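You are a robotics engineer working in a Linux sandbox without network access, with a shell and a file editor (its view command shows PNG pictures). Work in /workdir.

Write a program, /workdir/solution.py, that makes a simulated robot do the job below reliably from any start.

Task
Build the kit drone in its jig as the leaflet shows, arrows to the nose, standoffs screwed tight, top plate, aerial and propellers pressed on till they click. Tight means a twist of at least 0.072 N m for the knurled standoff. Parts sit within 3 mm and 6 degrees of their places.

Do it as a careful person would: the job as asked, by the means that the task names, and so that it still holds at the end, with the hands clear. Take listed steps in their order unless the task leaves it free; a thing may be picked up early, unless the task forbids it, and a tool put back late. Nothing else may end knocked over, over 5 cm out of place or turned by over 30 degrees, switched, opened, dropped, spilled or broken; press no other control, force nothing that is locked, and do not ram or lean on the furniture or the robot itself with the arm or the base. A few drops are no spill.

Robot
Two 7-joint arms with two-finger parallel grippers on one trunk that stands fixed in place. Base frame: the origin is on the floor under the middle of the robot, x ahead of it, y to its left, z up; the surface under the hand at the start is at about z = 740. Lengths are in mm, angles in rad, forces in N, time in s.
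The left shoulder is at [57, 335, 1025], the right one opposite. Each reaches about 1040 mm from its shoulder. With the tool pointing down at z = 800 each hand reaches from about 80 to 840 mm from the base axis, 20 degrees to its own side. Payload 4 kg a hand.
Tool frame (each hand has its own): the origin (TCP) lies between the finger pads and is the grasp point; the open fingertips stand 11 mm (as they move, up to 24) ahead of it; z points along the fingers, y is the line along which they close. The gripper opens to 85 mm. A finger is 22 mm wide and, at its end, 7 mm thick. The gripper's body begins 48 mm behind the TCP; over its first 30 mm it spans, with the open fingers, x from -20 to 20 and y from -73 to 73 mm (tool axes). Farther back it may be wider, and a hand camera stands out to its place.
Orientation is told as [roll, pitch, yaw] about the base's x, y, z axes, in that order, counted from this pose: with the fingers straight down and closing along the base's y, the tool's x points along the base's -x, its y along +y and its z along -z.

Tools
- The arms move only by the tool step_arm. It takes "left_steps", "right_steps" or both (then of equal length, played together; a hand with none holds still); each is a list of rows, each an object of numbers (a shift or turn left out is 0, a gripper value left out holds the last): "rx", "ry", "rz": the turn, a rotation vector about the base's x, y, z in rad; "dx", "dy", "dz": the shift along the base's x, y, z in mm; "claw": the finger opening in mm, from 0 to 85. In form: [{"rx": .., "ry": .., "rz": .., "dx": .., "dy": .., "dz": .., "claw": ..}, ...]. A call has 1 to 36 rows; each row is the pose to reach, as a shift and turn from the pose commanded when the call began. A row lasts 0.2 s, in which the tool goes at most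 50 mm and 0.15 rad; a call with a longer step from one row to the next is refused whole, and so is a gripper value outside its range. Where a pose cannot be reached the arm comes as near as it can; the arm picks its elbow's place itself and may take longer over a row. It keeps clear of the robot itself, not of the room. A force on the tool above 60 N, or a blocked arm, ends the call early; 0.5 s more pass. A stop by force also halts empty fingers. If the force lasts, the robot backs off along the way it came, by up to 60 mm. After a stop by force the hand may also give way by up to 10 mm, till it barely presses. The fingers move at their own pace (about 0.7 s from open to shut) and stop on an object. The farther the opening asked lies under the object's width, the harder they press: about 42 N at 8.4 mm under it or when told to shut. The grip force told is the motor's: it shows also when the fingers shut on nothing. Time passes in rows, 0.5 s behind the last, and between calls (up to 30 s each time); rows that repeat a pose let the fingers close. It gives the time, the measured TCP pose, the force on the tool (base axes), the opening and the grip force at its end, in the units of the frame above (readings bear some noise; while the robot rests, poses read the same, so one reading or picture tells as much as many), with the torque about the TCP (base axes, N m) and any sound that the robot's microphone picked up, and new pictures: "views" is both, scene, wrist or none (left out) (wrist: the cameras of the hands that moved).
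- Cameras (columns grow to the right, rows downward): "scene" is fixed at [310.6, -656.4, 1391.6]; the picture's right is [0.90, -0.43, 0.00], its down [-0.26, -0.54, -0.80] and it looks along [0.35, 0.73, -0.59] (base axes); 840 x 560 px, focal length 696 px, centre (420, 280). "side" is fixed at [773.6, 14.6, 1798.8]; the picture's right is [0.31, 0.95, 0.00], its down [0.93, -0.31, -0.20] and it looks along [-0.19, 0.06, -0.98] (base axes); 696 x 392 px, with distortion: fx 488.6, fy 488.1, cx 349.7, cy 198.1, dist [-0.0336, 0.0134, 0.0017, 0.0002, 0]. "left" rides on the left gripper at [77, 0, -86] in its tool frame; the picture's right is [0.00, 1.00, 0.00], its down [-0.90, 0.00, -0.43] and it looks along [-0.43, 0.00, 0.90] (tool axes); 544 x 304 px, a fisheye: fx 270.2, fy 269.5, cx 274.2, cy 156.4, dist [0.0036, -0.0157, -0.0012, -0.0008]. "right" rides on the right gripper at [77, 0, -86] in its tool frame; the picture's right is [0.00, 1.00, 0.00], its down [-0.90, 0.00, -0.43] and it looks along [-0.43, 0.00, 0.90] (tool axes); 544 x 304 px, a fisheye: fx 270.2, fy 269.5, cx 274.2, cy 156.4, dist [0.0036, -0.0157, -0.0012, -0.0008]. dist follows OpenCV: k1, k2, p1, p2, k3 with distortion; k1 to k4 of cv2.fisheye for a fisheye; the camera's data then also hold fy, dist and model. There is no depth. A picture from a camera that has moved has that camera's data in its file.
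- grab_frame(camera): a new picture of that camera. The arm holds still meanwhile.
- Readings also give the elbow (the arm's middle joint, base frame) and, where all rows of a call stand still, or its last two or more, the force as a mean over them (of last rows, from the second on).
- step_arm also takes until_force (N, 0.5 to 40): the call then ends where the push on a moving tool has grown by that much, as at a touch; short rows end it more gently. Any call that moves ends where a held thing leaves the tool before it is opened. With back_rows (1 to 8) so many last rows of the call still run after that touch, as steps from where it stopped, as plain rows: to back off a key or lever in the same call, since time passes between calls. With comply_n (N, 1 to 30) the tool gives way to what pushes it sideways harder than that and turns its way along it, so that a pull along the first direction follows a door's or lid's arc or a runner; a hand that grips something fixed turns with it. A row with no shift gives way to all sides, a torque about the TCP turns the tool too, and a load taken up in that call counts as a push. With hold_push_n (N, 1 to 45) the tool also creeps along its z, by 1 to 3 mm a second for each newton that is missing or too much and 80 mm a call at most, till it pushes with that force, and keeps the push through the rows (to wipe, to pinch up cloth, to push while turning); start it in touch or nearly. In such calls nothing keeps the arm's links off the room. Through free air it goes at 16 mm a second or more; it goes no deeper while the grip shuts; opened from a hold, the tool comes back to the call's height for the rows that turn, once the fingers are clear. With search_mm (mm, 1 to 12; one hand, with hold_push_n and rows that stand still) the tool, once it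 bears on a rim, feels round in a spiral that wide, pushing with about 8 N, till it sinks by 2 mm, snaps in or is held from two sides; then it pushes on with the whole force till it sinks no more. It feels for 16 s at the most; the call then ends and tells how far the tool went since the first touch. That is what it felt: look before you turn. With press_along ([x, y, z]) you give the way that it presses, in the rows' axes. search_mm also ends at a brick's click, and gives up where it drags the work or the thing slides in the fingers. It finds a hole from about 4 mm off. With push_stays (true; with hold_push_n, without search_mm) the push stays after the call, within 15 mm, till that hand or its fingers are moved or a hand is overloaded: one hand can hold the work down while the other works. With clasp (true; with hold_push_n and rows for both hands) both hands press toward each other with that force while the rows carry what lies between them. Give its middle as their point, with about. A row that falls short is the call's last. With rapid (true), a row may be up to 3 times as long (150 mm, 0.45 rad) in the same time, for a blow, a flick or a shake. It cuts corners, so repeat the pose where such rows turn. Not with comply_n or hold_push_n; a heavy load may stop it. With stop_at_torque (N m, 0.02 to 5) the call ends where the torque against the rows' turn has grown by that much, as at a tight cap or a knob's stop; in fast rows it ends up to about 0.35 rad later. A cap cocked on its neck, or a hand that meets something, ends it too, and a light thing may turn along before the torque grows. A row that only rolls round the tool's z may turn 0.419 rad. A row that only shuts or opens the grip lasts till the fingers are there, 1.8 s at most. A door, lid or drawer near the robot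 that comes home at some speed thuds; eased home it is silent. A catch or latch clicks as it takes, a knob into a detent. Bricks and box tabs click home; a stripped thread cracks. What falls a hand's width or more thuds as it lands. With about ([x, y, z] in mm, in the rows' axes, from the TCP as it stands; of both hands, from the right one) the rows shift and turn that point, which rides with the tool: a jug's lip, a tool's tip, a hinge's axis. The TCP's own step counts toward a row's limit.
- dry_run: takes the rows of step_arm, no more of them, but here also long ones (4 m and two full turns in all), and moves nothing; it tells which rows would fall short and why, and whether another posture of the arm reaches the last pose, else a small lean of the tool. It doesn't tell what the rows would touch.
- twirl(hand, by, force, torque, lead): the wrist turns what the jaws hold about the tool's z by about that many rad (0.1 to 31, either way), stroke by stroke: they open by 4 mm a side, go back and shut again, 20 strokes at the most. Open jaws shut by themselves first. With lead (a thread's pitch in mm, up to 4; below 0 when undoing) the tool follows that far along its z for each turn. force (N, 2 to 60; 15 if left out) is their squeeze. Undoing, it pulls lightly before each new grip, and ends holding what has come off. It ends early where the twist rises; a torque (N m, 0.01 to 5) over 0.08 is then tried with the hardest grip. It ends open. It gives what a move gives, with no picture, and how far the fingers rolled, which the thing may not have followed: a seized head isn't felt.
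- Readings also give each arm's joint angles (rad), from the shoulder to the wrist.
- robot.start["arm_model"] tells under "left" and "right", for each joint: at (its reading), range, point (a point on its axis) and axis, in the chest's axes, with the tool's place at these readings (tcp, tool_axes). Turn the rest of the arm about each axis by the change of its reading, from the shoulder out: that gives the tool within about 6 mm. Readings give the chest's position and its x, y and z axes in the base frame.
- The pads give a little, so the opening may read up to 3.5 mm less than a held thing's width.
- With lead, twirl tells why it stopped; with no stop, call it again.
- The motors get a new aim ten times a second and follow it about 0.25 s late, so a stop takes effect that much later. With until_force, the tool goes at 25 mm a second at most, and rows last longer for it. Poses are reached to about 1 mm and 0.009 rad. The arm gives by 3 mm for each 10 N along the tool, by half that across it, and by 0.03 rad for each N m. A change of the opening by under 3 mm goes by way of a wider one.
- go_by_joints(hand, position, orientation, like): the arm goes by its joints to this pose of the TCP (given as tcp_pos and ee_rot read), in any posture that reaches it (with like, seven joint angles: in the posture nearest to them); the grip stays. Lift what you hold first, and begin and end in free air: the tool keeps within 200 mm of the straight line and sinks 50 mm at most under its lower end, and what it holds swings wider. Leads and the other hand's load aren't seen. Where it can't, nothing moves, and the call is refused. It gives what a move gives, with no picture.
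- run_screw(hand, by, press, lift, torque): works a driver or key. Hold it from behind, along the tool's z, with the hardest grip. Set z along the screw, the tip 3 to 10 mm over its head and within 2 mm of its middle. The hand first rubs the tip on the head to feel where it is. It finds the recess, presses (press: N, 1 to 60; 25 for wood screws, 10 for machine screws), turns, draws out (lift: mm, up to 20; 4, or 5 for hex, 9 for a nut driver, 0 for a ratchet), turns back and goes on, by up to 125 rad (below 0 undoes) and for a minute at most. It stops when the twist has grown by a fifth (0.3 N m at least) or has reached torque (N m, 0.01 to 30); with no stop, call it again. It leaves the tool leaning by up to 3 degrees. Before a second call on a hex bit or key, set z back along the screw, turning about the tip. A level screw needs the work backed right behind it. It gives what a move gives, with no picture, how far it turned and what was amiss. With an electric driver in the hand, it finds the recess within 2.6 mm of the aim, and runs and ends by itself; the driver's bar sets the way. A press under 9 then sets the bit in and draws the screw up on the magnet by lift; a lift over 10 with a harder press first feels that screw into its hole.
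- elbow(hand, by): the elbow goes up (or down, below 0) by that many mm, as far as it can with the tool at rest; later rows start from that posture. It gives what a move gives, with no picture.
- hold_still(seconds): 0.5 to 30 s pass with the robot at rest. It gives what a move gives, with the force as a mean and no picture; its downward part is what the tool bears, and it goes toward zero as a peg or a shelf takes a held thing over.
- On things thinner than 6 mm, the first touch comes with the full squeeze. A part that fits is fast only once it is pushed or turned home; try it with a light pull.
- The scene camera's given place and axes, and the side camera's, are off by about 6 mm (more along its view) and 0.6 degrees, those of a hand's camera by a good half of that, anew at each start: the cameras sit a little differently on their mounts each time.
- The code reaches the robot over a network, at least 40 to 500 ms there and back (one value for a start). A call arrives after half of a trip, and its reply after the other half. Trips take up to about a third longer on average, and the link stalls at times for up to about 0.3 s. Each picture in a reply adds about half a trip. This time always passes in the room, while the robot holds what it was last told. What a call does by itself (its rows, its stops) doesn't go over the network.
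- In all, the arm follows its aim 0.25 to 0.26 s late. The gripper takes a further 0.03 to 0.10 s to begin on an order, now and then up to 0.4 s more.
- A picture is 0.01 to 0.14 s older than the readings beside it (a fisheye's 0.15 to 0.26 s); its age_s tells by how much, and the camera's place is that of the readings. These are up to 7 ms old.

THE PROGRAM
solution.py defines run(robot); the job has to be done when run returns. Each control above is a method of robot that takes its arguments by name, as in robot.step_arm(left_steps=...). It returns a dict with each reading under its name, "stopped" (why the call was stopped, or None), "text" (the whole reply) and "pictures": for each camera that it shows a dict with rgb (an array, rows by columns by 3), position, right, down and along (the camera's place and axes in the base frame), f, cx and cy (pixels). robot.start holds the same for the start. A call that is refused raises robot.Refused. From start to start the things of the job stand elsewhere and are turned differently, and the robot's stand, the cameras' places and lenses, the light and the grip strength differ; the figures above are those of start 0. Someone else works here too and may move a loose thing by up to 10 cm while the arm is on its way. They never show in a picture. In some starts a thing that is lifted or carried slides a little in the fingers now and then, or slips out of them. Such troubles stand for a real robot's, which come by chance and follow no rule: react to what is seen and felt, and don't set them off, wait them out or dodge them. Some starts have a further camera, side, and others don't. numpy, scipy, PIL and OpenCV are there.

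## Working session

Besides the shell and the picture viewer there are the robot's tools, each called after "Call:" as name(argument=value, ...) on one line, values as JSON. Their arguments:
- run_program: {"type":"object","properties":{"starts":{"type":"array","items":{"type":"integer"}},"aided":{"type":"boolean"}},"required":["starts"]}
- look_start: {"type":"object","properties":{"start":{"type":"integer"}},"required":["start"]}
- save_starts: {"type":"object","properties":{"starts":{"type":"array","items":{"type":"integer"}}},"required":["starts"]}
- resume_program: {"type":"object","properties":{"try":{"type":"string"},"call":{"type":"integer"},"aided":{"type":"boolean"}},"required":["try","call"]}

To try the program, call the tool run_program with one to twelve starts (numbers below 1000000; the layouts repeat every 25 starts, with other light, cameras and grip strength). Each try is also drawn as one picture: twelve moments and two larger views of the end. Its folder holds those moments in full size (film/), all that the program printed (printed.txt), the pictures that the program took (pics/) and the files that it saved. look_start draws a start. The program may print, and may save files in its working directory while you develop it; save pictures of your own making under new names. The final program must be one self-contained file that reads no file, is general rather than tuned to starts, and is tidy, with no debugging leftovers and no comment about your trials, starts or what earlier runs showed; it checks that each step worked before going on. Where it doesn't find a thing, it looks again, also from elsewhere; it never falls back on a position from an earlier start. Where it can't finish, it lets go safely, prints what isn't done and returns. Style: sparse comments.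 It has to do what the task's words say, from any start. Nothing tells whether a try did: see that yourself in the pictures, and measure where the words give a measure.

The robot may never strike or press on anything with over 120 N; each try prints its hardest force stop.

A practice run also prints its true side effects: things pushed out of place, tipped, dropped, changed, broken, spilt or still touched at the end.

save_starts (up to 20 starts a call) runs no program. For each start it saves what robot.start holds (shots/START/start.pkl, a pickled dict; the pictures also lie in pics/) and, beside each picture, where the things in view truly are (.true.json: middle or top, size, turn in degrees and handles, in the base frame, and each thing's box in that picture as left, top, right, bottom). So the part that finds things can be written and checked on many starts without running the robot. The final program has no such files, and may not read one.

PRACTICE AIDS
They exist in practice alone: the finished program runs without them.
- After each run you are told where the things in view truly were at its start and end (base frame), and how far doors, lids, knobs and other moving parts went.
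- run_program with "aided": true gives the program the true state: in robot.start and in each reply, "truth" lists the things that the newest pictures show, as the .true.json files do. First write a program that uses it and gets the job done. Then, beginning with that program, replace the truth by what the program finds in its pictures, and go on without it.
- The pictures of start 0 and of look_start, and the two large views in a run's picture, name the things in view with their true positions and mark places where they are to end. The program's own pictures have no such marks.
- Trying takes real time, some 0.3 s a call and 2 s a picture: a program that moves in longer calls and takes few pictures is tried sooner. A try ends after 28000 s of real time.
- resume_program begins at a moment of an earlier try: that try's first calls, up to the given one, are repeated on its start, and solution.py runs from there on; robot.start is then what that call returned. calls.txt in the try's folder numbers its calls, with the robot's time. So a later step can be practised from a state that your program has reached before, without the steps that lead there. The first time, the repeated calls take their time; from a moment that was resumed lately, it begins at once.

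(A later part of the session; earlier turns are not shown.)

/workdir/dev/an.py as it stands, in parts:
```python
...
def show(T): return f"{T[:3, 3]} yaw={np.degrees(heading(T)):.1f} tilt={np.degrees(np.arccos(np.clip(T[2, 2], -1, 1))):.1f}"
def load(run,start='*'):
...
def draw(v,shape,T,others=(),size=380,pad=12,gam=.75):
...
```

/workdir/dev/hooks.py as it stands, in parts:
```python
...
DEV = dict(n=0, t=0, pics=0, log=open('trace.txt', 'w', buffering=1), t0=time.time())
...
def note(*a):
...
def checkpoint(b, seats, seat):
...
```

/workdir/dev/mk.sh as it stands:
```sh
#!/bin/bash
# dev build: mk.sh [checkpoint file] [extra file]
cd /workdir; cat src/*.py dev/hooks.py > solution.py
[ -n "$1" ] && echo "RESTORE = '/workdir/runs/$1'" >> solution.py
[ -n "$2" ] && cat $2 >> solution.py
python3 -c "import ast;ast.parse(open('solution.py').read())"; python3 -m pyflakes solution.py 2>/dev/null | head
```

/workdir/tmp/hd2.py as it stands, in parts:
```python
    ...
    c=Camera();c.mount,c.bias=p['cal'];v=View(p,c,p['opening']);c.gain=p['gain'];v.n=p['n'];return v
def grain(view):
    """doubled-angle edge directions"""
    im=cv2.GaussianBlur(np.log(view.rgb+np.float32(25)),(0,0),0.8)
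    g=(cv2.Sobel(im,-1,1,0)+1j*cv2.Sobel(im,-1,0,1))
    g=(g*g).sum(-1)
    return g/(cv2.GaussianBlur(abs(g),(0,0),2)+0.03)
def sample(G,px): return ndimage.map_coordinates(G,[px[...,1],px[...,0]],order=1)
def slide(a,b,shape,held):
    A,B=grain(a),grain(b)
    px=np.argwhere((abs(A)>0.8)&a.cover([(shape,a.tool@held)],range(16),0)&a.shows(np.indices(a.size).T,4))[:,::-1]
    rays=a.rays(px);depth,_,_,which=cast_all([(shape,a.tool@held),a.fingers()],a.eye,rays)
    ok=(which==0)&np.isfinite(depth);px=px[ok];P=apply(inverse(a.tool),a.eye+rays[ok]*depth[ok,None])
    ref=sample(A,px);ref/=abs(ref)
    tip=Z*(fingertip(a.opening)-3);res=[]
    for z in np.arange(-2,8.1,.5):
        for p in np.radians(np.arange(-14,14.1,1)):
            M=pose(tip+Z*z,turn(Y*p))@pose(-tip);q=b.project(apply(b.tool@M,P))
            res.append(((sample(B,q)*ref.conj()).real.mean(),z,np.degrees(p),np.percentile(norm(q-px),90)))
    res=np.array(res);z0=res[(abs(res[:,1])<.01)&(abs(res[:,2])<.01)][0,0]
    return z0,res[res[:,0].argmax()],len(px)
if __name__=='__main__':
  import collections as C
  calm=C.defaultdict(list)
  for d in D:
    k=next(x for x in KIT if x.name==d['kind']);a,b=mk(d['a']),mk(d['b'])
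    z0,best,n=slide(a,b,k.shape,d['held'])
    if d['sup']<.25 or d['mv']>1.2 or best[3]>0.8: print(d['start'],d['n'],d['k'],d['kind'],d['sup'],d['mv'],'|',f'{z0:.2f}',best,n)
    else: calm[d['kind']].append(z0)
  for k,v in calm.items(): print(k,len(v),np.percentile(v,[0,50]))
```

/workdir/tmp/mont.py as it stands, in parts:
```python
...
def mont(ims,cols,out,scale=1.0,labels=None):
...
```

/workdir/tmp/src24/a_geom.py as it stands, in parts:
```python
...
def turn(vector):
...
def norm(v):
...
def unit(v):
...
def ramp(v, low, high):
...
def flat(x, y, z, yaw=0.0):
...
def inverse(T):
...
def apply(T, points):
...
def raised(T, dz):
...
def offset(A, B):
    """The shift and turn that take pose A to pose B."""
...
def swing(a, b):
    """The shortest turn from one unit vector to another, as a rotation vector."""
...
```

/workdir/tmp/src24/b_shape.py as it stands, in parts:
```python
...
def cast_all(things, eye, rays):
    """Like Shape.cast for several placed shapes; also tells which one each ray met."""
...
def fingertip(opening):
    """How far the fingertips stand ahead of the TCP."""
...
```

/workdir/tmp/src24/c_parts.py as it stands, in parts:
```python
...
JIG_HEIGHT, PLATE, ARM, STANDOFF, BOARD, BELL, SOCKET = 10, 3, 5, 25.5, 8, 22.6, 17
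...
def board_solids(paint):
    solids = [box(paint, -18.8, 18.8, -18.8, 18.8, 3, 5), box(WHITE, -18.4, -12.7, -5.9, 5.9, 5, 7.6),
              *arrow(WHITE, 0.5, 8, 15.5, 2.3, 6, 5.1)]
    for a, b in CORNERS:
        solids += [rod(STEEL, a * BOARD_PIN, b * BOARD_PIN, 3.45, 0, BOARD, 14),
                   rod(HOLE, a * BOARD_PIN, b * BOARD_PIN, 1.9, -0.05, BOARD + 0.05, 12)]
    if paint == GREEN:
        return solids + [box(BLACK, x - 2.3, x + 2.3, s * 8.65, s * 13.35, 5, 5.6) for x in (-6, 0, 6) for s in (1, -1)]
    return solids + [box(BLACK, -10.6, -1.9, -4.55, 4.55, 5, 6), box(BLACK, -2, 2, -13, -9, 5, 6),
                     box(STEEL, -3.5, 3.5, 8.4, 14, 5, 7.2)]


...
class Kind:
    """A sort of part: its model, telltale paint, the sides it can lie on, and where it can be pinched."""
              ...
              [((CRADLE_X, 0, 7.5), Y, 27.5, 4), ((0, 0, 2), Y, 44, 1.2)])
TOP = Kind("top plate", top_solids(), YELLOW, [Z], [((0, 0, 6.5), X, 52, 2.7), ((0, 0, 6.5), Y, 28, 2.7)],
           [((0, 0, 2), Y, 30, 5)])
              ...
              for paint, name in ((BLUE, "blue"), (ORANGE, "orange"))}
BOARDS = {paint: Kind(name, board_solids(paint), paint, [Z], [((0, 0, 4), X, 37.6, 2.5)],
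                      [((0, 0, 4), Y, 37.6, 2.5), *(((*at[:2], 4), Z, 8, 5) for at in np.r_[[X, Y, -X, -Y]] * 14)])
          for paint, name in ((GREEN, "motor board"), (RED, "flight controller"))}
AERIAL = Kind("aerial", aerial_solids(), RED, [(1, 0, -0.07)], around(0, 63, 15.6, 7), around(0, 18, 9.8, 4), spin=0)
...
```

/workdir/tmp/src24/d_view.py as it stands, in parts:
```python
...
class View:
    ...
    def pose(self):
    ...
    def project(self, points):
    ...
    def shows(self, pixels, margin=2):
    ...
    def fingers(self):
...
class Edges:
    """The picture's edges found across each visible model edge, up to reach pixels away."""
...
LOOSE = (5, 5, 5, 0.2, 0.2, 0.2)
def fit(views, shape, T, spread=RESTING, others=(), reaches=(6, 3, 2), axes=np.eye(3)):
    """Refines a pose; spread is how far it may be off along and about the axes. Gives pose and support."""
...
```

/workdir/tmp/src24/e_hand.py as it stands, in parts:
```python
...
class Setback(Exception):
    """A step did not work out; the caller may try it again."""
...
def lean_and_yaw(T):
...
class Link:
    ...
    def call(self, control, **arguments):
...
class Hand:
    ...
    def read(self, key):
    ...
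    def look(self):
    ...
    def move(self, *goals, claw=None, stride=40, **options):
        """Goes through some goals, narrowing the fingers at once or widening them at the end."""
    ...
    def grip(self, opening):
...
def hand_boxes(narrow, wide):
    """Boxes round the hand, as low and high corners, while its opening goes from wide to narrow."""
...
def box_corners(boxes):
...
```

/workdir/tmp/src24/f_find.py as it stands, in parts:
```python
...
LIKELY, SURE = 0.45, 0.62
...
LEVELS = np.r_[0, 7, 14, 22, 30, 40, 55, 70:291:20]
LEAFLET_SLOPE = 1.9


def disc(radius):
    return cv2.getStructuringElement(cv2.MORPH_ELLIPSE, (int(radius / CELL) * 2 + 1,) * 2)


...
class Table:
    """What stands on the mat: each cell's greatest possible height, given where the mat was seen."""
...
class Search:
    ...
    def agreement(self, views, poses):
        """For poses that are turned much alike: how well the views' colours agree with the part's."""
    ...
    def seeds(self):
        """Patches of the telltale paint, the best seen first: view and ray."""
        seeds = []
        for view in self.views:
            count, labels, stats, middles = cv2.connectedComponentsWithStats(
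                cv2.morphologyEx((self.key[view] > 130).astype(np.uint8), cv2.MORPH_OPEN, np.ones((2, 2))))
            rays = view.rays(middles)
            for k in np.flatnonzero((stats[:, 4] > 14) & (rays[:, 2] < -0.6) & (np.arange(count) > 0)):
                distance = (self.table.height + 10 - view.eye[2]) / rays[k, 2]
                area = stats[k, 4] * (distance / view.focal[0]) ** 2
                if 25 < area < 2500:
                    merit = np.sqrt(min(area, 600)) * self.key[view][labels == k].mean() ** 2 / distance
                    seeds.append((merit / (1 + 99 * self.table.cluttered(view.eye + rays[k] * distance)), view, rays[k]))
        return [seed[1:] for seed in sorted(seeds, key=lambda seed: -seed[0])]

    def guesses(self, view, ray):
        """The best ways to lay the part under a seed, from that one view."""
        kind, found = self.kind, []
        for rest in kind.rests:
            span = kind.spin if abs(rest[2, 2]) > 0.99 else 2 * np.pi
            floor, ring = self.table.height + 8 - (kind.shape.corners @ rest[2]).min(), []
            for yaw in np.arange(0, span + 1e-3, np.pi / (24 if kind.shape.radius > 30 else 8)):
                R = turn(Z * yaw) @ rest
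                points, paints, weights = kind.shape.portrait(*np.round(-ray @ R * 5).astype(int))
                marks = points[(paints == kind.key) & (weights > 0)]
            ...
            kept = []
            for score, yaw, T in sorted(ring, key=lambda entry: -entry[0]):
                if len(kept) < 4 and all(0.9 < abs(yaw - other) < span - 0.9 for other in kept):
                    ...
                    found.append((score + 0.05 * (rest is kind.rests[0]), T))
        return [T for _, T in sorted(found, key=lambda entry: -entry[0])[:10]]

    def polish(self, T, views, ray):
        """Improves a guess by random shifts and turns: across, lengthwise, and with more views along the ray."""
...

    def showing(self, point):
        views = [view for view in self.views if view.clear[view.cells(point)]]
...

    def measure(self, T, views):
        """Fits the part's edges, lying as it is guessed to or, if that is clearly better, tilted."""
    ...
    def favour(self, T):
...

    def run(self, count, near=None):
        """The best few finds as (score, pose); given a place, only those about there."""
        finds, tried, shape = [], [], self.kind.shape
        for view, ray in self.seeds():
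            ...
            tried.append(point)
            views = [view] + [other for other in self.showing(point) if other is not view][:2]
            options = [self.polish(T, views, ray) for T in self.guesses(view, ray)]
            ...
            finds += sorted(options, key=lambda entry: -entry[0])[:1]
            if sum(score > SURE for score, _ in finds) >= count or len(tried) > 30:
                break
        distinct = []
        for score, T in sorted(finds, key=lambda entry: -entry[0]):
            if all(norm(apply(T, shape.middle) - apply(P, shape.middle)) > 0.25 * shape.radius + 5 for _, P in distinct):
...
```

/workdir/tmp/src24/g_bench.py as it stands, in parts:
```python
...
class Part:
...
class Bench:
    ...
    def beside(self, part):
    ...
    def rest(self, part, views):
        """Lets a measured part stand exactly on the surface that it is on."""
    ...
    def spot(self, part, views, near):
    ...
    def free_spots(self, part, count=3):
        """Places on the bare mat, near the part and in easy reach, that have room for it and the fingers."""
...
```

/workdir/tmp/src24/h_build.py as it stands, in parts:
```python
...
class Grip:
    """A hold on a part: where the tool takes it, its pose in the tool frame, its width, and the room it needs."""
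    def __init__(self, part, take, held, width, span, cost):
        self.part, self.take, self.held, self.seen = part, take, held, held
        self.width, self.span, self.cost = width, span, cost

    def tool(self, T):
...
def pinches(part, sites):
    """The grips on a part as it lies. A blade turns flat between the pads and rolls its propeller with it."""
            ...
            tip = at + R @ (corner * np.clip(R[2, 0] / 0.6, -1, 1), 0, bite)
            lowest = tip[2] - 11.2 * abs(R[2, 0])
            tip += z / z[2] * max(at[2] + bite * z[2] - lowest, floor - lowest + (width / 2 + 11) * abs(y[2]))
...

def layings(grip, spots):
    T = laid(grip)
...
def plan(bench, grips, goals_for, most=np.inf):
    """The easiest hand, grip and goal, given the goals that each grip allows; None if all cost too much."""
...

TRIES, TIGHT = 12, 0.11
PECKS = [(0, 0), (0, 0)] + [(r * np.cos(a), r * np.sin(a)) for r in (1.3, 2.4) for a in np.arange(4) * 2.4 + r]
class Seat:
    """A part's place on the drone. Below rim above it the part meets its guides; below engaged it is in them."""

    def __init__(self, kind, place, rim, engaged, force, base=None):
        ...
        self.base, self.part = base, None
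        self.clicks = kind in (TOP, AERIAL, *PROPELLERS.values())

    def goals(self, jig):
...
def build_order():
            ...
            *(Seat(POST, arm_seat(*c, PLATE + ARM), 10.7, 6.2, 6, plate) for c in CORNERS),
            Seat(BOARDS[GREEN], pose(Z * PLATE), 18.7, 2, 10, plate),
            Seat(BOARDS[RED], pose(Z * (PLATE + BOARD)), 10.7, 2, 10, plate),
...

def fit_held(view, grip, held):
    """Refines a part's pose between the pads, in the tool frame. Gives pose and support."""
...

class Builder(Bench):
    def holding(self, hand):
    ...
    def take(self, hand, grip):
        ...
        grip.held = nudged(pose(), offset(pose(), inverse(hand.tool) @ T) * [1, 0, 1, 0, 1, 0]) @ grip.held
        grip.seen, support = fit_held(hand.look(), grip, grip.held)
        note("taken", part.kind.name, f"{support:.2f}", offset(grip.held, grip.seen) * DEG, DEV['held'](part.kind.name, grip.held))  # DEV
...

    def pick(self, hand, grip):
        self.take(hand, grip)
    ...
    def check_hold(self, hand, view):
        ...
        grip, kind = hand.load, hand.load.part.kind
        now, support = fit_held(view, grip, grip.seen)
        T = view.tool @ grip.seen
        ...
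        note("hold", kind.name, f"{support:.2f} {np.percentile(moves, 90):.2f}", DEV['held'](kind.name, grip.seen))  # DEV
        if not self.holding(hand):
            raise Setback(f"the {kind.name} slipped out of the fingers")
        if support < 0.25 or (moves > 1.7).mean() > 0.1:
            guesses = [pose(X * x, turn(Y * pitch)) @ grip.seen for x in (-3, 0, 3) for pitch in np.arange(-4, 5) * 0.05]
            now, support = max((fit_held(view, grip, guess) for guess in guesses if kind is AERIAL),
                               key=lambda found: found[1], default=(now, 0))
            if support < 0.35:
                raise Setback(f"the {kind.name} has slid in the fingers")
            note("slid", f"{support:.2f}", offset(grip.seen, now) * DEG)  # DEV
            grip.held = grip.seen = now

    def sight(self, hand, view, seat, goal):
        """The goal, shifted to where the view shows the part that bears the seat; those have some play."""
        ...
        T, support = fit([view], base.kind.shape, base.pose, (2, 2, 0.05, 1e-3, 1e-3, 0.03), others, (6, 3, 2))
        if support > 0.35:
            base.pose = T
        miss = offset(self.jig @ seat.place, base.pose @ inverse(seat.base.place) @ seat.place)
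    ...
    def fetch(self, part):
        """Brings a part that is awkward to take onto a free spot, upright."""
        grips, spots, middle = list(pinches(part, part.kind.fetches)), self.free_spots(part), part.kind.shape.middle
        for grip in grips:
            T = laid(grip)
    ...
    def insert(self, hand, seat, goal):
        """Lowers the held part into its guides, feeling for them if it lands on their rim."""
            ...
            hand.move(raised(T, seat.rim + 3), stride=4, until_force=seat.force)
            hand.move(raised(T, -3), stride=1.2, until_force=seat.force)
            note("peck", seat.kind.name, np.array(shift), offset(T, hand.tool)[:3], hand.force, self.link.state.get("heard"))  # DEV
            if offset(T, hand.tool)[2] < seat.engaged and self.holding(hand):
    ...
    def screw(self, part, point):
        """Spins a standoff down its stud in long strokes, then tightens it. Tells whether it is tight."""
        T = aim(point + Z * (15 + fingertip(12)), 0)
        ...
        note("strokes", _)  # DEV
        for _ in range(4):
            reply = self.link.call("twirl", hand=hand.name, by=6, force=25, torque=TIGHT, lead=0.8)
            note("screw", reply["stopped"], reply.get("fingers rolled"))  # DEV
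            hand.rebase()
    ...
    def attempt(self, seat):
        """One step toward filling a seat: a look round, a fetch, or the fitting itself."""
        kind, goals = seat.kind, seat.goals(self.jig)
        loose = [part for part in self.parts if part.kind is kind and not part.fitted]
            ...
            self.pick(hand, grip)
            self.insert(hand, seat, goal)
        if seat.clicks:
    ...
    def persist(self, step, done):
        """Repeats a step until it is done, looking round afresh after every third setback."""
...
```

```bash
cd /workdir && cat > tmp/ed.py <<'E'
def sub(f, a, b):
    p='/workdir/src/'+f; s=open(p).read()
    assert s.count(a)==1, (f, a[:60], s.count(a))
    open(p,'w').write(s.replace(a,b))
def between(f, a, z, b):
    p='/workdir/src/'+f; s=open(p).read()
    assert s.count(a)==1, (f, a[:60], s.count(a))
    i=s.index(a); j=s.index(z,i)
    open(p,'w').write(s[:i]+b+s[j:])
E
cat > tmp/e1.py <<'E'
exec(open('/workdir/tmp/ed.py').read())
# ---- parts
sub('c_parts.py', '''        return solids + [box(BLACK, x - 2.3, x + 2.3, s * 8.65, s * 13.35, 5, 5.6) for x in (-6, 0, 6) for s in (1, -1)]''',
'''        return solids + [box(BLACK, x - 2.3, x + 2.3, y - 2.35, y + 2.35, 2.4, 5.6 if y else 3)
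                         for x in (-6, 0, 6) for y in (-11, 0, 11)]''')
between('c_parts.py', 'BOARDS = {', '          for paint, name in ((GREEN', '''BOARDS = {paint: Kind(name, board_solids(paint), paint, [Z, X, -X, Y, -Y], [((x, 0, 4), Y, 37.6, 2.8) for x in (8, -8)],
                      [*(((0, y, 4), X, 37.6, 2.8) for y in (8, -8, 0)),
                       *((14 * side + 4 * Z, Z, 4, 5) for side in (X, Y, -X, -Y))])
''')
sub('c_parts.py', '[((0, 0, 6.5), X, 52, 2.7), ((0, 0, 6.5), Y, 28, 2.7)]', '[((0, 0, 6.5), X, 52, 3.3), ((0, 0, 6.5), Y, 28, 3.3)]')
# ---- pictures
open('/workdir/src/d_view.py','a').write('''

def grain(view):
    """The direction of the edge at each pixel, as a complex number that hardly changes with the light."""
    image = cv2.GaussianBlur(np.log(view.rgb + np.float32(25)), (0, 0), 0.8)
    edge = ((cv2.Sobel(image, -1, 1, 0) + 1j * cv2.Sobel(image, -1, 0, 1)) ** 2).sum(-1)
    return edge / (cv2.GaussianBlur(abs(edge), (0, 0), 2) + 0.03)


def slide(before, after, shape, held):
    """How a held part has sunk and swung between two views, in the tool frame, and how alike they are then."""
    old, new, things = grain(before), grain(after), [(shape, before.tool @ held), before.fingers()]
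    pixels = np.argwhere(abs(old) > 0.8)[:, ::-1]
    rays = before.rays(pixels)
    depth, _, _, which = cast_all(things, before.eye, rays)
    own = (which == 0) & np.isfinite(depth) & before.shows(pixels, 4)
    points = apply(inverse(before.tool), before.eye + rays[own] * depth[own, None])
    marks = np.exp(-1j * np.angle(old[pixels[own, 1], pixels[own, 0]])) / max(own.sum(), 1)

    def alike(M):
        pixels = after.project(apply(after.tool @ M, points))
        return (ndimage.map_coordinates(new, pixels.T[::-1], order=1) @ marks).real

    pivot, down = Z * (fingertip(before.opening) - 3), unit(-after.tool[2, :3] * (1, 0, 1))
    best = max((pose(pivot + down * sunk, turn(Y * swung)) @ pose(-pivot)
                for sunk in np.arange(-2, 9, 0.5) for swung in np.arange(-20, 21) * 0.012), key=alike)
    return (best, alike(best)) if alike(best) > alike(pose()) + 0.12 else (None, alike(pose()))
''')
# ---- finder
sub('f_find.py', 'LEAFLET_SLOPE = 1.9\n', '''LEAFLET_SLOPE = 1.9
SHUFFLES = [(*spread, 0) for spread in ((2.5, 0, 0), (1, 0, 0), (0.4, 0.3, 0), (1.5, 0.1, 0), (0, 0, 14),
                                        (1.5, 0, 4), (0.4, 0.25, 1), (0.7, 0, 2), (0.4, 0, 1))]
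TUMBLES = [(0, 0, 25, 0)] + [np.multiply(spread, 0.85 ** k) for k in range(10)
                             for spread in ((0.7, 0, 2, 0.4), (2.5, 0.05, 5, 0.05))]
''')
between('f_find.py', '    def polish(', '    def showing', '''    def polish(self, T, views, ray, rounds):
        """Improves a guess by rounds of random changes: across, lengthwise, along the ray, and in tilt."""
        rng, shape = np.random.default_rng(0), self.kind.shape
        turning = 2 / shape.radius if self.kind.spin or T[2, 2] < 0.9 else 0
        for across, along, deep, tilt in rounds:
            dice = (rng.normal(size=(7, 70)) * (np.arange(70) > 0)).T
            poses = np.tile(T, (70, 1, 1))
            turns = dice[:, 4:] @ [Z * across * turning, T[:3, 0] * tilt, T[:3, 1] * tilt * min(1, 25 / shape.radius)]
            poses[:, :3, :3] = Rotation.from_rotvec(turns).as_matrix() @ T[:3, :3]
            poses[:, :3, 3] = (apply(T, shape.middle) - poses[:, :3, :3] @ shape.middle
                               + dice[:, :4] @ [X * across, Y * across, T[:3, 0] * along * shape.radius, ray * deep])
            sunk = poses[:, 2, 3] + (poses[:, 2, :3] @ shape.corners.T).min(1) < self.table.height - 3
            scores = self.agreement(views if deep else views[:1], poses) - sunk
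            T = poses[scores.argmax()]
        return scores.max() + self.favour(T), T

''')
between('f_find.py', '    def run(self, count', '        finds, tried', '''    def explain(self, views, ray):
        """The best pose for a seed: lying on one of its sides or, if that is much better, propped on something."""
        lying = best_first(self.polish(T, views, ray, SHUFFLES) for T in self.guesses(views[0], ray))
        finds = best_first(self.measure(T, views) for score, T in lying[:6] if score > max(lying[0][0] - 0.15, 0.3))
        if not finds or finds[0][0] < SURE:
            propped = best_first(self.polish(T, views, ray, TUMBLES) for _, T in lying[:6])
            propped = [self.measure(T, views) for score, T in propped[:3] if score > 0.4]
            finds = best_first([find for find in propped if not finds or find[0] > finds[0][0] + 0.07] + finds)
        return finds[:1]

    def run(self, count, near=None):
        """The best few finds as (score, pose); given a place, only those about there."""
''')
between('f_find.py', '            views = [view] + [other', '            if sum(score > SURE', '''            finds += self.explain([view] + [other for other in self.showing(point) if other is not view][:2], ray)
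''')
sub('f_find.py', 'sorted(finds, key=lambda entry: -entry[0])', 'best_first(finds)')
sub('f_find.py', 'sorted(ring, key=lambda entry: -entry[0])', 'best_first(ring)')
sub('f_find.py', 'sorted(found, key=lambda entry: -entry[0])', 'best_first(found)')
sub('f_find.py', 'sorted(seeds, key=lambda seed: -seed[0])', 'best_first(seeds)')
sub('f_find.py', 'def disc(radius):', '''def best_first(entries):
    return sorted(entries, key=lambda entry: -entry[0])


def disc(radius):''')
# ---- grips
sub('h_build.py', '''        self.part, self.take, self.held, self.seen = part, take, held, held
        self.width, self.span, self.cost = width, span, cost
''', '''        self.part, self.take, self.held, self.width, self.span, self.view = part, take, held, width, span, None
        hidden = ramp(-held[0, 3], 10, 60)
        again = sum(ramp(norm(offset(held, old) / [20, 20, 20, 1, 1, 1]), 0.6, 0) for old in part.tried)
        self.cost = cost + hidden + 0.7 * again
''')
between('h_build.py', '            lowest = tip[2]', 'def layings', '''            lowest, wanted = tip[2] - 11.2 * abs(R[2, 0]), at[2] + bite * z[2]
            allowed = max(wanted, floor + (width / 2 + 11) * abs(y[2]))
            take = pose(tip + z / z[2] * (allowed - lowest) - R[:, 2] * fingertip(width), R)
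            free = gap(hand_boxes(span + 2, span + 7), take, apply(part.pose, shape.cloud)) > -2 * (not width)
            if free and (allowed < at[2] or not width):
                yield Grip(part, take, inverse(take) @ T, width, span, 1.2 * abs(pitch) + 2 * abs(y[2]))


def scoops(part):
    """Rough grips from straight above, for a part that lies anyhow."""
    cloud = apply(part.pose, part.kind.shape.cloud)
    for yaw, along in itertools.product(np.arange(24) * np.pi / 12, (0, 9, -9, 20, -20)):
        T = aim(part.middle, yaw) @ pose(X * along)
        local = apply(inverse(T), cloud)
        local = local[abs(local[:, 0]) < 11.2]
        if len(local) < 20:
            continue
        low, high = local[:, 1].min(), local[:, 1].max()
        one, two = (local[abs(local[:, 1] - side) < 1.2][:, ::2] for side in (low, high))
        width, skew = high - low, norm(one[:, None] - two).min() / (high - low)
        for bite in (7, 4, 2) if width < 70 else ():
            take = T @ pose((0, (low + high) / 2, max(one[:, 1].min(), two[:, 1].min()) + bite - fingertip(width)))
            if gap(hand_boxes(width + 2, width + 7), take, cloud) > 0:
                yield Grip(part, take, inverse(take) @ part.pose, width, width, 2 + 4 * skew + 3 / bite + abs(along) / 20)


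def laid(grip):
    """The pose in which a held part is left on the origin, as nearly upright as the hand can lean."""
    shape, lean = grip.part.kind.shape, swing(-Z, grip.held[:3, 2])
    for most in (1.15, 1, 0.79) if norm(lean) > 2 else (0.79,):
        tool = pose(rot=DOWN @ turn(-unit(lean) * min(norm(lean), most)))
        T = tool @ grip.held
        low = apply(T, shape.corners)[:, 2].min()
        hand_low = apply(tool, box_corners(hand_boxes(grip.width + 2, grip.width + 7)))[:, 2].min() - 1
        if low < hand_low + 5:
            break
    return pose(-np.r_[apply(T, shape.middle)[:2], min(low, hand_low)]) @ T


''')
sub('h_build.py', 'TRIES, TIGHT = 12, 0.11', 'TRIES, TORQUES = 20, (0.11, 0.1, 0.09, 0.085, 0.081)')
between('h_build.py', '''    """A part's place on the drone.''', '        self.clicks = kind in', '''    """A part's place on the drone, with heights above it: the part meets its guides at rim, is in them below
    engaged, and is let go at drop where the fingers can't follow it all the way."""

    def __init__(self, kind, place, rim, engaged, force, base=None, drop=0):
        self.kind, self.place, self.rim, self.engaged, self.force = kind, place, rim, engaged, force
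        self.base, self.drop, self.part = base, drop, None
''')
sub('h_build.py', 'pose(Z * PLATE), 18.7, 2, 10, plate),', 'pose(Z * PLATE), 18.7, 4, 8, plate, drop=2.5),')
between('h_build.py', 'def fit_held(', 'class Builder', '')
between('h_build.py', '        grip.seen, support = fit_held', '    def pick(', '''        grip.view = hand.look()
        support = fit([grip.view], shape, grip.view.tool @ grip.held, LOOSE, reaches=(3, 2))[1]
        note("taken", part.kind.name, f"{support:.2f} {grip.width:.1f} {hand.opening}", DEV['held'](part.kind.name, grip.held))  # DEV
        if not -5.5 < hand.opening - grip.width < 4.5 or (part.upright and grip.width and support < 0.2):
            raise Setback(f"the fingers did not close well on the {part.kind.name}")
        if abs(hand.opening - grip.width) > 2:
            grip.width = hand.opening
            hand.grip(grip.width - 9)
        hand.load = grip

''')
between('h_build.py', '        now, support = fit_held(view', '    def sight(', '''        if not self.holding(hand):
            raise Setback(f"the {kind.name} slipped out of the fingers")
        motion, alike = slide(grip.view, view, kind.shape, grip.held)
        note("hold", kind.name, f"{alike:.2f}", motion is not None and offset(grip.held, motion @ grip.held) * DEG, DEV['held'](kind.name, grip.held))  # DEV
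        if motion is not None and kind is AERIAL and alike > 0.45:
            grip.held, grip.view = motion @ grip.held, view
        elif motion is not None or alike < 0.3:
            raise Setback(f"the {kind.name} has slid in the fingers")

''')
sub('h_build.py', '''        if support > 0.35:
            base.pose = T''', '''        if support > 0.35 and Edges(view, base.kind.shape, T, others, 2).weight.sum() > 0.9 * base.kind.shape.radius:
            base.pose = T''')
sub('h_build.py', '''        grips, spots, middle = list(pinches(part, part.kind.fetches)), self.free_spots(part), part.kind.shape.middle
''', '''        grips = [*pinches(part, part.kind.fetches), *scoops(part)]
        spots, middle = self.free_spots(part), part.kind.shape.middle
''')
sub('h_build.py', '''            hand.move(raised(T, -3), stride=1.2, until_force=seat.force)
''', '''            if self.holding(hand):
                hand.move(raised(T, -3), stride=1.2, until_force=seat.force)
''')
sub('h_build.py', '''        for _ in range(4):
            reply = self.link.call("twirl", hand=hand.name, by=6, force=25, torque=TIGHT, lead=0.8)
            note("screw", reply''', '''        for torque in TORQUES:
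            reply = self.link.call("twirl", hand=hand.name, by=1.5, force=60, torque=torque, lead=0.8)
            note("screw", torque, reply''')
sub('h_build.py', '''then tightens it. Tells whether it is tight."""''', '''then tightens it as far as the grip allows. Tells whether
        one of the torques was reached."""''')
sub('h_build.py', 'kind, goals = seat.kind, seat.goals(self.jig)', 'kind, goals = seat.kind, [raised(goal, seat.drop) for goal in seat.goals(self.jig)]')
sub('h_build.py', 'self.insert(hand, seat, goal)', 'self.insert(hand, seat, raised(goal, -seat.drop))')
E
python3 tmp/e1.py && cat tmp/f2.py | head -40
```

```text
exec(open('/workdir/dev/an.py').read())
FT=pickle.load(open('tmp/ft17.pkl','rb'))
NAME={'bottom plate':('bottom',0),'top plate':('top plate',0),'blue arm':('arm',0),'orange arm':('arm',1),'blue propeller':('prop',0),'orange propeller':('prop',1),'aerial':('aerial',0),'motor board':('motor board',0),'flight controller':('controller',0),'standoff':('standoff',0),'camera':('camera',0)}
def diff(kind,T,F):
    m=kind.shape.middle;sp=kind.spin
    dy=(np.arctan2(T[1,0],T[0,0])-np.arctan2(F[1,0],F[0,0])+sp/2)%sp-sp/2 if sp else 0
    return norm(apply(F,m)-apply(T,m)),np.degrees(dy),np.degrees(np.arccos(np.clip(T[2,2],-1,1))),np.degrees(np.arccos(np.clip(F[2,2],-1,1)))
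def err(s,kind,T):
    return min((diff(kind,T,F) for n,k,F,ns in FT[s] if NAME[kind.name][0] in n))
def fmt(sc,e): return f'{sc:.2f}'[1:]+('(%.0f,%.0f,%.0f/%.0f) '%e if e[0]>1.7 or abs(e[1])>4 or abs(e[2]-e[3])>6 else ' ')
for s in [int(a) for a in sys.argv[1:]] or S17:
    V,J=load17(s);S=[v for v in V if v.p['tag'] in('survey','cal')];t0=time.time()
    known=[(JIG,J),(TRAY,flat(J[0,3]-5,J[1,3]-240,746))];tb=Table(S,740,known);out=''
    for kind,n in KIT.items():
        out+=kind.name[0]+kind.name.split()[-1][:2]+':'
        for sc,T in Search(kind,S,known,tb).run(n):
            out+=fmt(sc,err(s,kind,T));known.append((kind.shape,T))
    print(s,f'{time.time()-t0:.0f}s',out[out.index('oar'):]);out='';t0=time.time()
    pickle.dump([(next((k.name for k in KIT if k.shape is sh),None),T) for sh,T in known],open(f'tmp/known{s}.pkl','wb'))
    for n,k,F,ns in FT[s]:
        kind=next(kd for kd in KIT if NAME[kd.name][0] in n and NAME[kd.name][1]==k);m=apply(F,kind.shape.middle)
        kn=[(sh,T) for sh,T in known if sh is not kind.shape or norm(apply(T,sh.middle)-m)>12]
        se=Search(kind,[v for v in V if v.n in ns],kn,tb);f=se.run(1,m)
        out+=kind.name[0]+kind.name.split()[-1][:2]+':'+(fmt(f[0][0],diff(kind,f[0][1],F)) if f else 'NONE ')
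    print('    close',' '.join(w for w in out.split() if '(' in w or 'N' in w or float(w[4:7])<.62))
```

```bash
cd /workdir && cat >> dev/an.py <<'E'
def KN(n): return next(x for x in KIT if x.name==n)
class FakeRobot:
    Refused=Exception
def bench(run,start,k):
    d=pickle.load(open(f'/workdir/runs/{run:03d}_start{start}/cp{k}.pkl','rb'));r=FakeRobot();r.start=d['state'];b=Builder(r)
    b.jig,b.floor,b.boards=d['jig'],d['floor'],list(zip((JIG,TRAY),d['boards']))
    b.table=Table.__new__(Table);b.table.__dict__.update(d['table']);b.rough=b.table.cloud()
    for n,T,f in d['parts']: b.parts.append(Part(KN(n),T));b.parts[-1].fitted=f
    return b
def crop(v,pt,r=55,size=380):
    c=v.project(np.array(pt,float));s=size/2/r
    im=cv2.warpAffine(v.rgb[...,::-1],np.array([[s,0,size/2-c[0]*s],[0,s,size/2-c[1]*s]]),(size,size),flags=cv2.INTER_CUBIC)
    im=(255*(im/255.)**.75).astype(np.uint8);cv2.putText(im,str(v.n),(3,14),0,.5,(0,255,255));return im
E
cat > tmp/t1.py <<'E'
exec(open('/workdir/dev/an.py').read())
ims=[]
for s,ns,pt in ((219,(494,497),(560,79,750)),(220,(471,474),(611,23,750)),(216,(603,606),(536,158,745))):
    V=load(24,s);b=bench(24,s,9);p=next(p for p in b.parts if p.kind.name=='motor board')
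    seat=build_order()[9];goals=[raised(g,seat.drop) for g in seat.goals(b.jig)]
    w=plan(b,pinches(p,p.kind.grips),lambda _:goals);print(w[1].held[:3,3])
    p.pose=flat(*pt);t=time.time();vs=[V[n] for n in ns]
    b.spot(p,vs,True);b.rest(p,vs);print(p.middle,time.time()-t);t=time.time()
    ims+=[draw(v,p.kind.shape,p.pose,b.beside(p)) for v in vs]
    b.pick=lambda h,g:print('pick',h.name,g.width,g.take[:3,3],lean_and_yaw(g.take));b.put_down=lambda h,T:print(show(T))
    b.fetch(p);print(time.time()-t)
mont(ims,3,'tmp/a.png',1)
E
python3 tmp/t1.py; (python3 tmp/f2.py 102 103 105 109 110 114 > tmp/o1 & python3 tmp/f2.py 115 116 117 122 123 124 > tmp/o2; wait; cat tmp/o1 tmp/o2)
```

```text
# plan motor board left 0.12 0.00 w=37.6
[-8.    0.   24.13]
# spot motor board True 0.58 [553.09  86.9  764.6 ] yaw=-157.4 tilt=35.5 [-6.91  7.9  14.6 ]
[555.27  87.7  767.86] 5.551318645477295
# plan motor board left 0.78 0.70 w=37.6
pick left 37.6 [551.98  85.57 794.91] (array([-0.09,  0.29,  0.  ]), np.float64(-2.750964156919788))
[375.    10.   742.48] yaw=-150.0 tilt=0.0
2.4820971488952637
# plan motor board left 0.22 0.00 w=37.6
[-8.    0.   24.13]
# spot motor board True 0.58 [607.52  24.1  762.52] yaw=169.7 tilt=19.8 [-3.48  1.1  12.52]
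[607.62  22.75 766.29] 4.955381155014038
# plan motor board right 5.53 5.42 w=37.887054096064645
pick right 37.887054096064645 [616.7   21.84 781.61] (array([ 0., -0.,  0.]), np.float64(2.8797932657906435))
[425.    25.   754.38] yaw=-145.3 tilt=0.0
3.5765492916107178
# plan motor board left 2.05 0.74 w=37.6
[16.8   0.   20.41]
# spot motor board True 0.48 [513.99 165.81 759.21] yaw=74.3 tilt=89.5 [-22.01   7.81  14.21]
[512.91 161.96 759.24] 4.800472736358643
# plan motor board left 1.94 1.77 w=37.6
pick left 37.6 [509.04 148.34 788.58] (array([ 0.76, -0.21,  0.  ]), np.float64(1.2956504376868623))
[505.  170.  746.5] yaw=60.0 tilt=0.0
1.6042149066925049
102 59s oar:.86 .83 bpr:.88 .78(86,-26,0/0) opr:.69(39,-0,1/0) .69 aae:.76 mbo:.68 fco:.72 sst:.90 .78 .78 .77 cca:.73 
    close 
103 54s oar:.82 .81 bpr:.85(98,-1,0/0) .70(2,-1,90/90) opr:.78(38,-0,0/0) .73 aae:.76 mbo:.70 fco:.78 sst:.88 .86 .84 .77 cca:.73 
    close 
105 29s oar:.83 .77 bpr:.83(92,5,0/0) .81 opr:.72(38,-0,0/0) .67 aae:.75 mbo:.66 fco:.70 sst:.83 .77 .76 .73 cca:.76 
    close oar:.59
109 37s oar:.80 .80 bpr:.67(84,14,42/0) .65 opr:.71(38,-0,0/0) .70 aae:.78 mbo:.56 fco:.66 sst:.80 .78 .77 .72 cca:.68 
    close oar:.59
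110 93s oar:.82 .76 bpr:.78(92,11,0/0) .62 opr:.62(38,-0,0/0) .54(16,1,0/0) aae:.75 mbo:.67 fco:.69 sst:.86 .85 .80 .55 cca:.74 
    close sst:.54 opr:NONE
114 70s oar:.75 .74 bpr:.87(76,-1,0/0) .86 opr:.72(38,0,0/0) .71 aae:.78 mbo:.55 fco:.63 sst:.84 .84 .67 .67 cca:.31(843,-44,0/0) 
    close oar:.56
115 87s oar:.81 .79 bpr:.85(76,-1,0/0) .83 opr:.67 .65(38,-0,0/0) aae:.74 mbo:.61 fco:.70 sst:.76 .72 .68 .59 cca:.77 
    close mbo:.51
116 62s oar:.79 .73 bpr:.82(88,-4,0/0) .81 opr:.68 .63(38,-0,0/0) aae:.77 mbo:.59 fco:.74 sst:.90 .86 .84 .80 cca:.69 
    close 
117 96s oar:.81 .77 bpr:.82 .77(76,-1,0/0) opr:.50(43,0,0/0) .49(13,1,4/0) aae:.75 mbo:.64 fco:.70 sst:.86 .84 .81(2,0,0/0) .55 cca:.72 
    close oar:.37 opr:NONE
122 64s oar:.78 .73 bpr:.80 .70(98,-4,96/0) opr:.73 .70(38,-0,0/0) aae:.76 mbo:.56 fco:.68 sst:.82 .79 .74 .72 cca:.65 
    close bpl:.60 oar:.54
123 30s oar:.80 .69 bpr:.85(76,-1,0/0) .78 opr:.75(38,-0,0/0) .67 aae:.80 mbo:.73 fco:.70 sst:.87 .87 .85 .82 cca:.76 
    close oar:.58
124 48s oar:.86 .81 bpr:.87(76,-1,0/0) .83 opr:.78 .74(38,-0,0/0) aae:.81 mbo:.69 fco:.75 sst:.84 .83 .76 .65 cca:.73 
    close 
```

```bash
cd /workdir && cat > dev/drop.py <<'E'

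# ---- DEV: the fingers are opened on purpose in mid-carry, to practise recovering
TRIES = 10
_rng = np.random.default_rng(int(os.getcwd().split('start')[-1]) if 'start' in os.getcwd() else None)
_play, _insert, _persist = Hand.play, Builder.insert, Builder.persist
def insert(self, hand, seat, goal):
    DEV['drop'] = not hasattr(seat, 'dropped') and _rng.random() < (0.9 if KIT[seat.kind] == 1 else 0.35)
    seat.dropped = True
    try: return _insert(self, hand, seat, goal)
    finally: DEV['drop'] = False
def play(self, poses, claw=None, row=0, **o):
    if not (DEV.get('drop') and self.load and len(poses) > 4): return _play(self, poses, claw, row, **o)
    DEV['drop'] = False
    k = int(len(poses) * _rng.uniform(0.25, 1))
    w = self.load.width
    _play(self, poses[:k + 1], w + 12, max(k - 1, 0))
    _play(self, [self.order] * 2, w - 9)
    note('DROP', self.load.part.kind.name, show(self.tool @ self.load.held))
    self.link.state['stopped'] = 'the held thing left the tool'
    return False
def build(self, seats):
    if self.persist(self.set_up, lambda: self.jig is not None):
        for seat in seats:
            if seat.base and not seat.base.part: continue
            if all(s.part for s in seats[:seats.index(seat)]): checkpoint(self, seats, seat)
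            else: note('CHECKPOINT', seats.index(seat), 'call', DEV['n'])
            if not self.persist(lambda: self.attempt(seat), lambda: seat.part): note('GAVE UP', seat.kind.name)
            if DEV['n'] > 1900: break
Hand.play, Builder.insert, _build = play, insert, build
_print = print
def print(*a, **k):
    if k or not str(a[0]).startswith('Setback'): _print(*a, **k)
E
bash dev/mk.sh "" dev/drop.py
```

```text
(no output)
```

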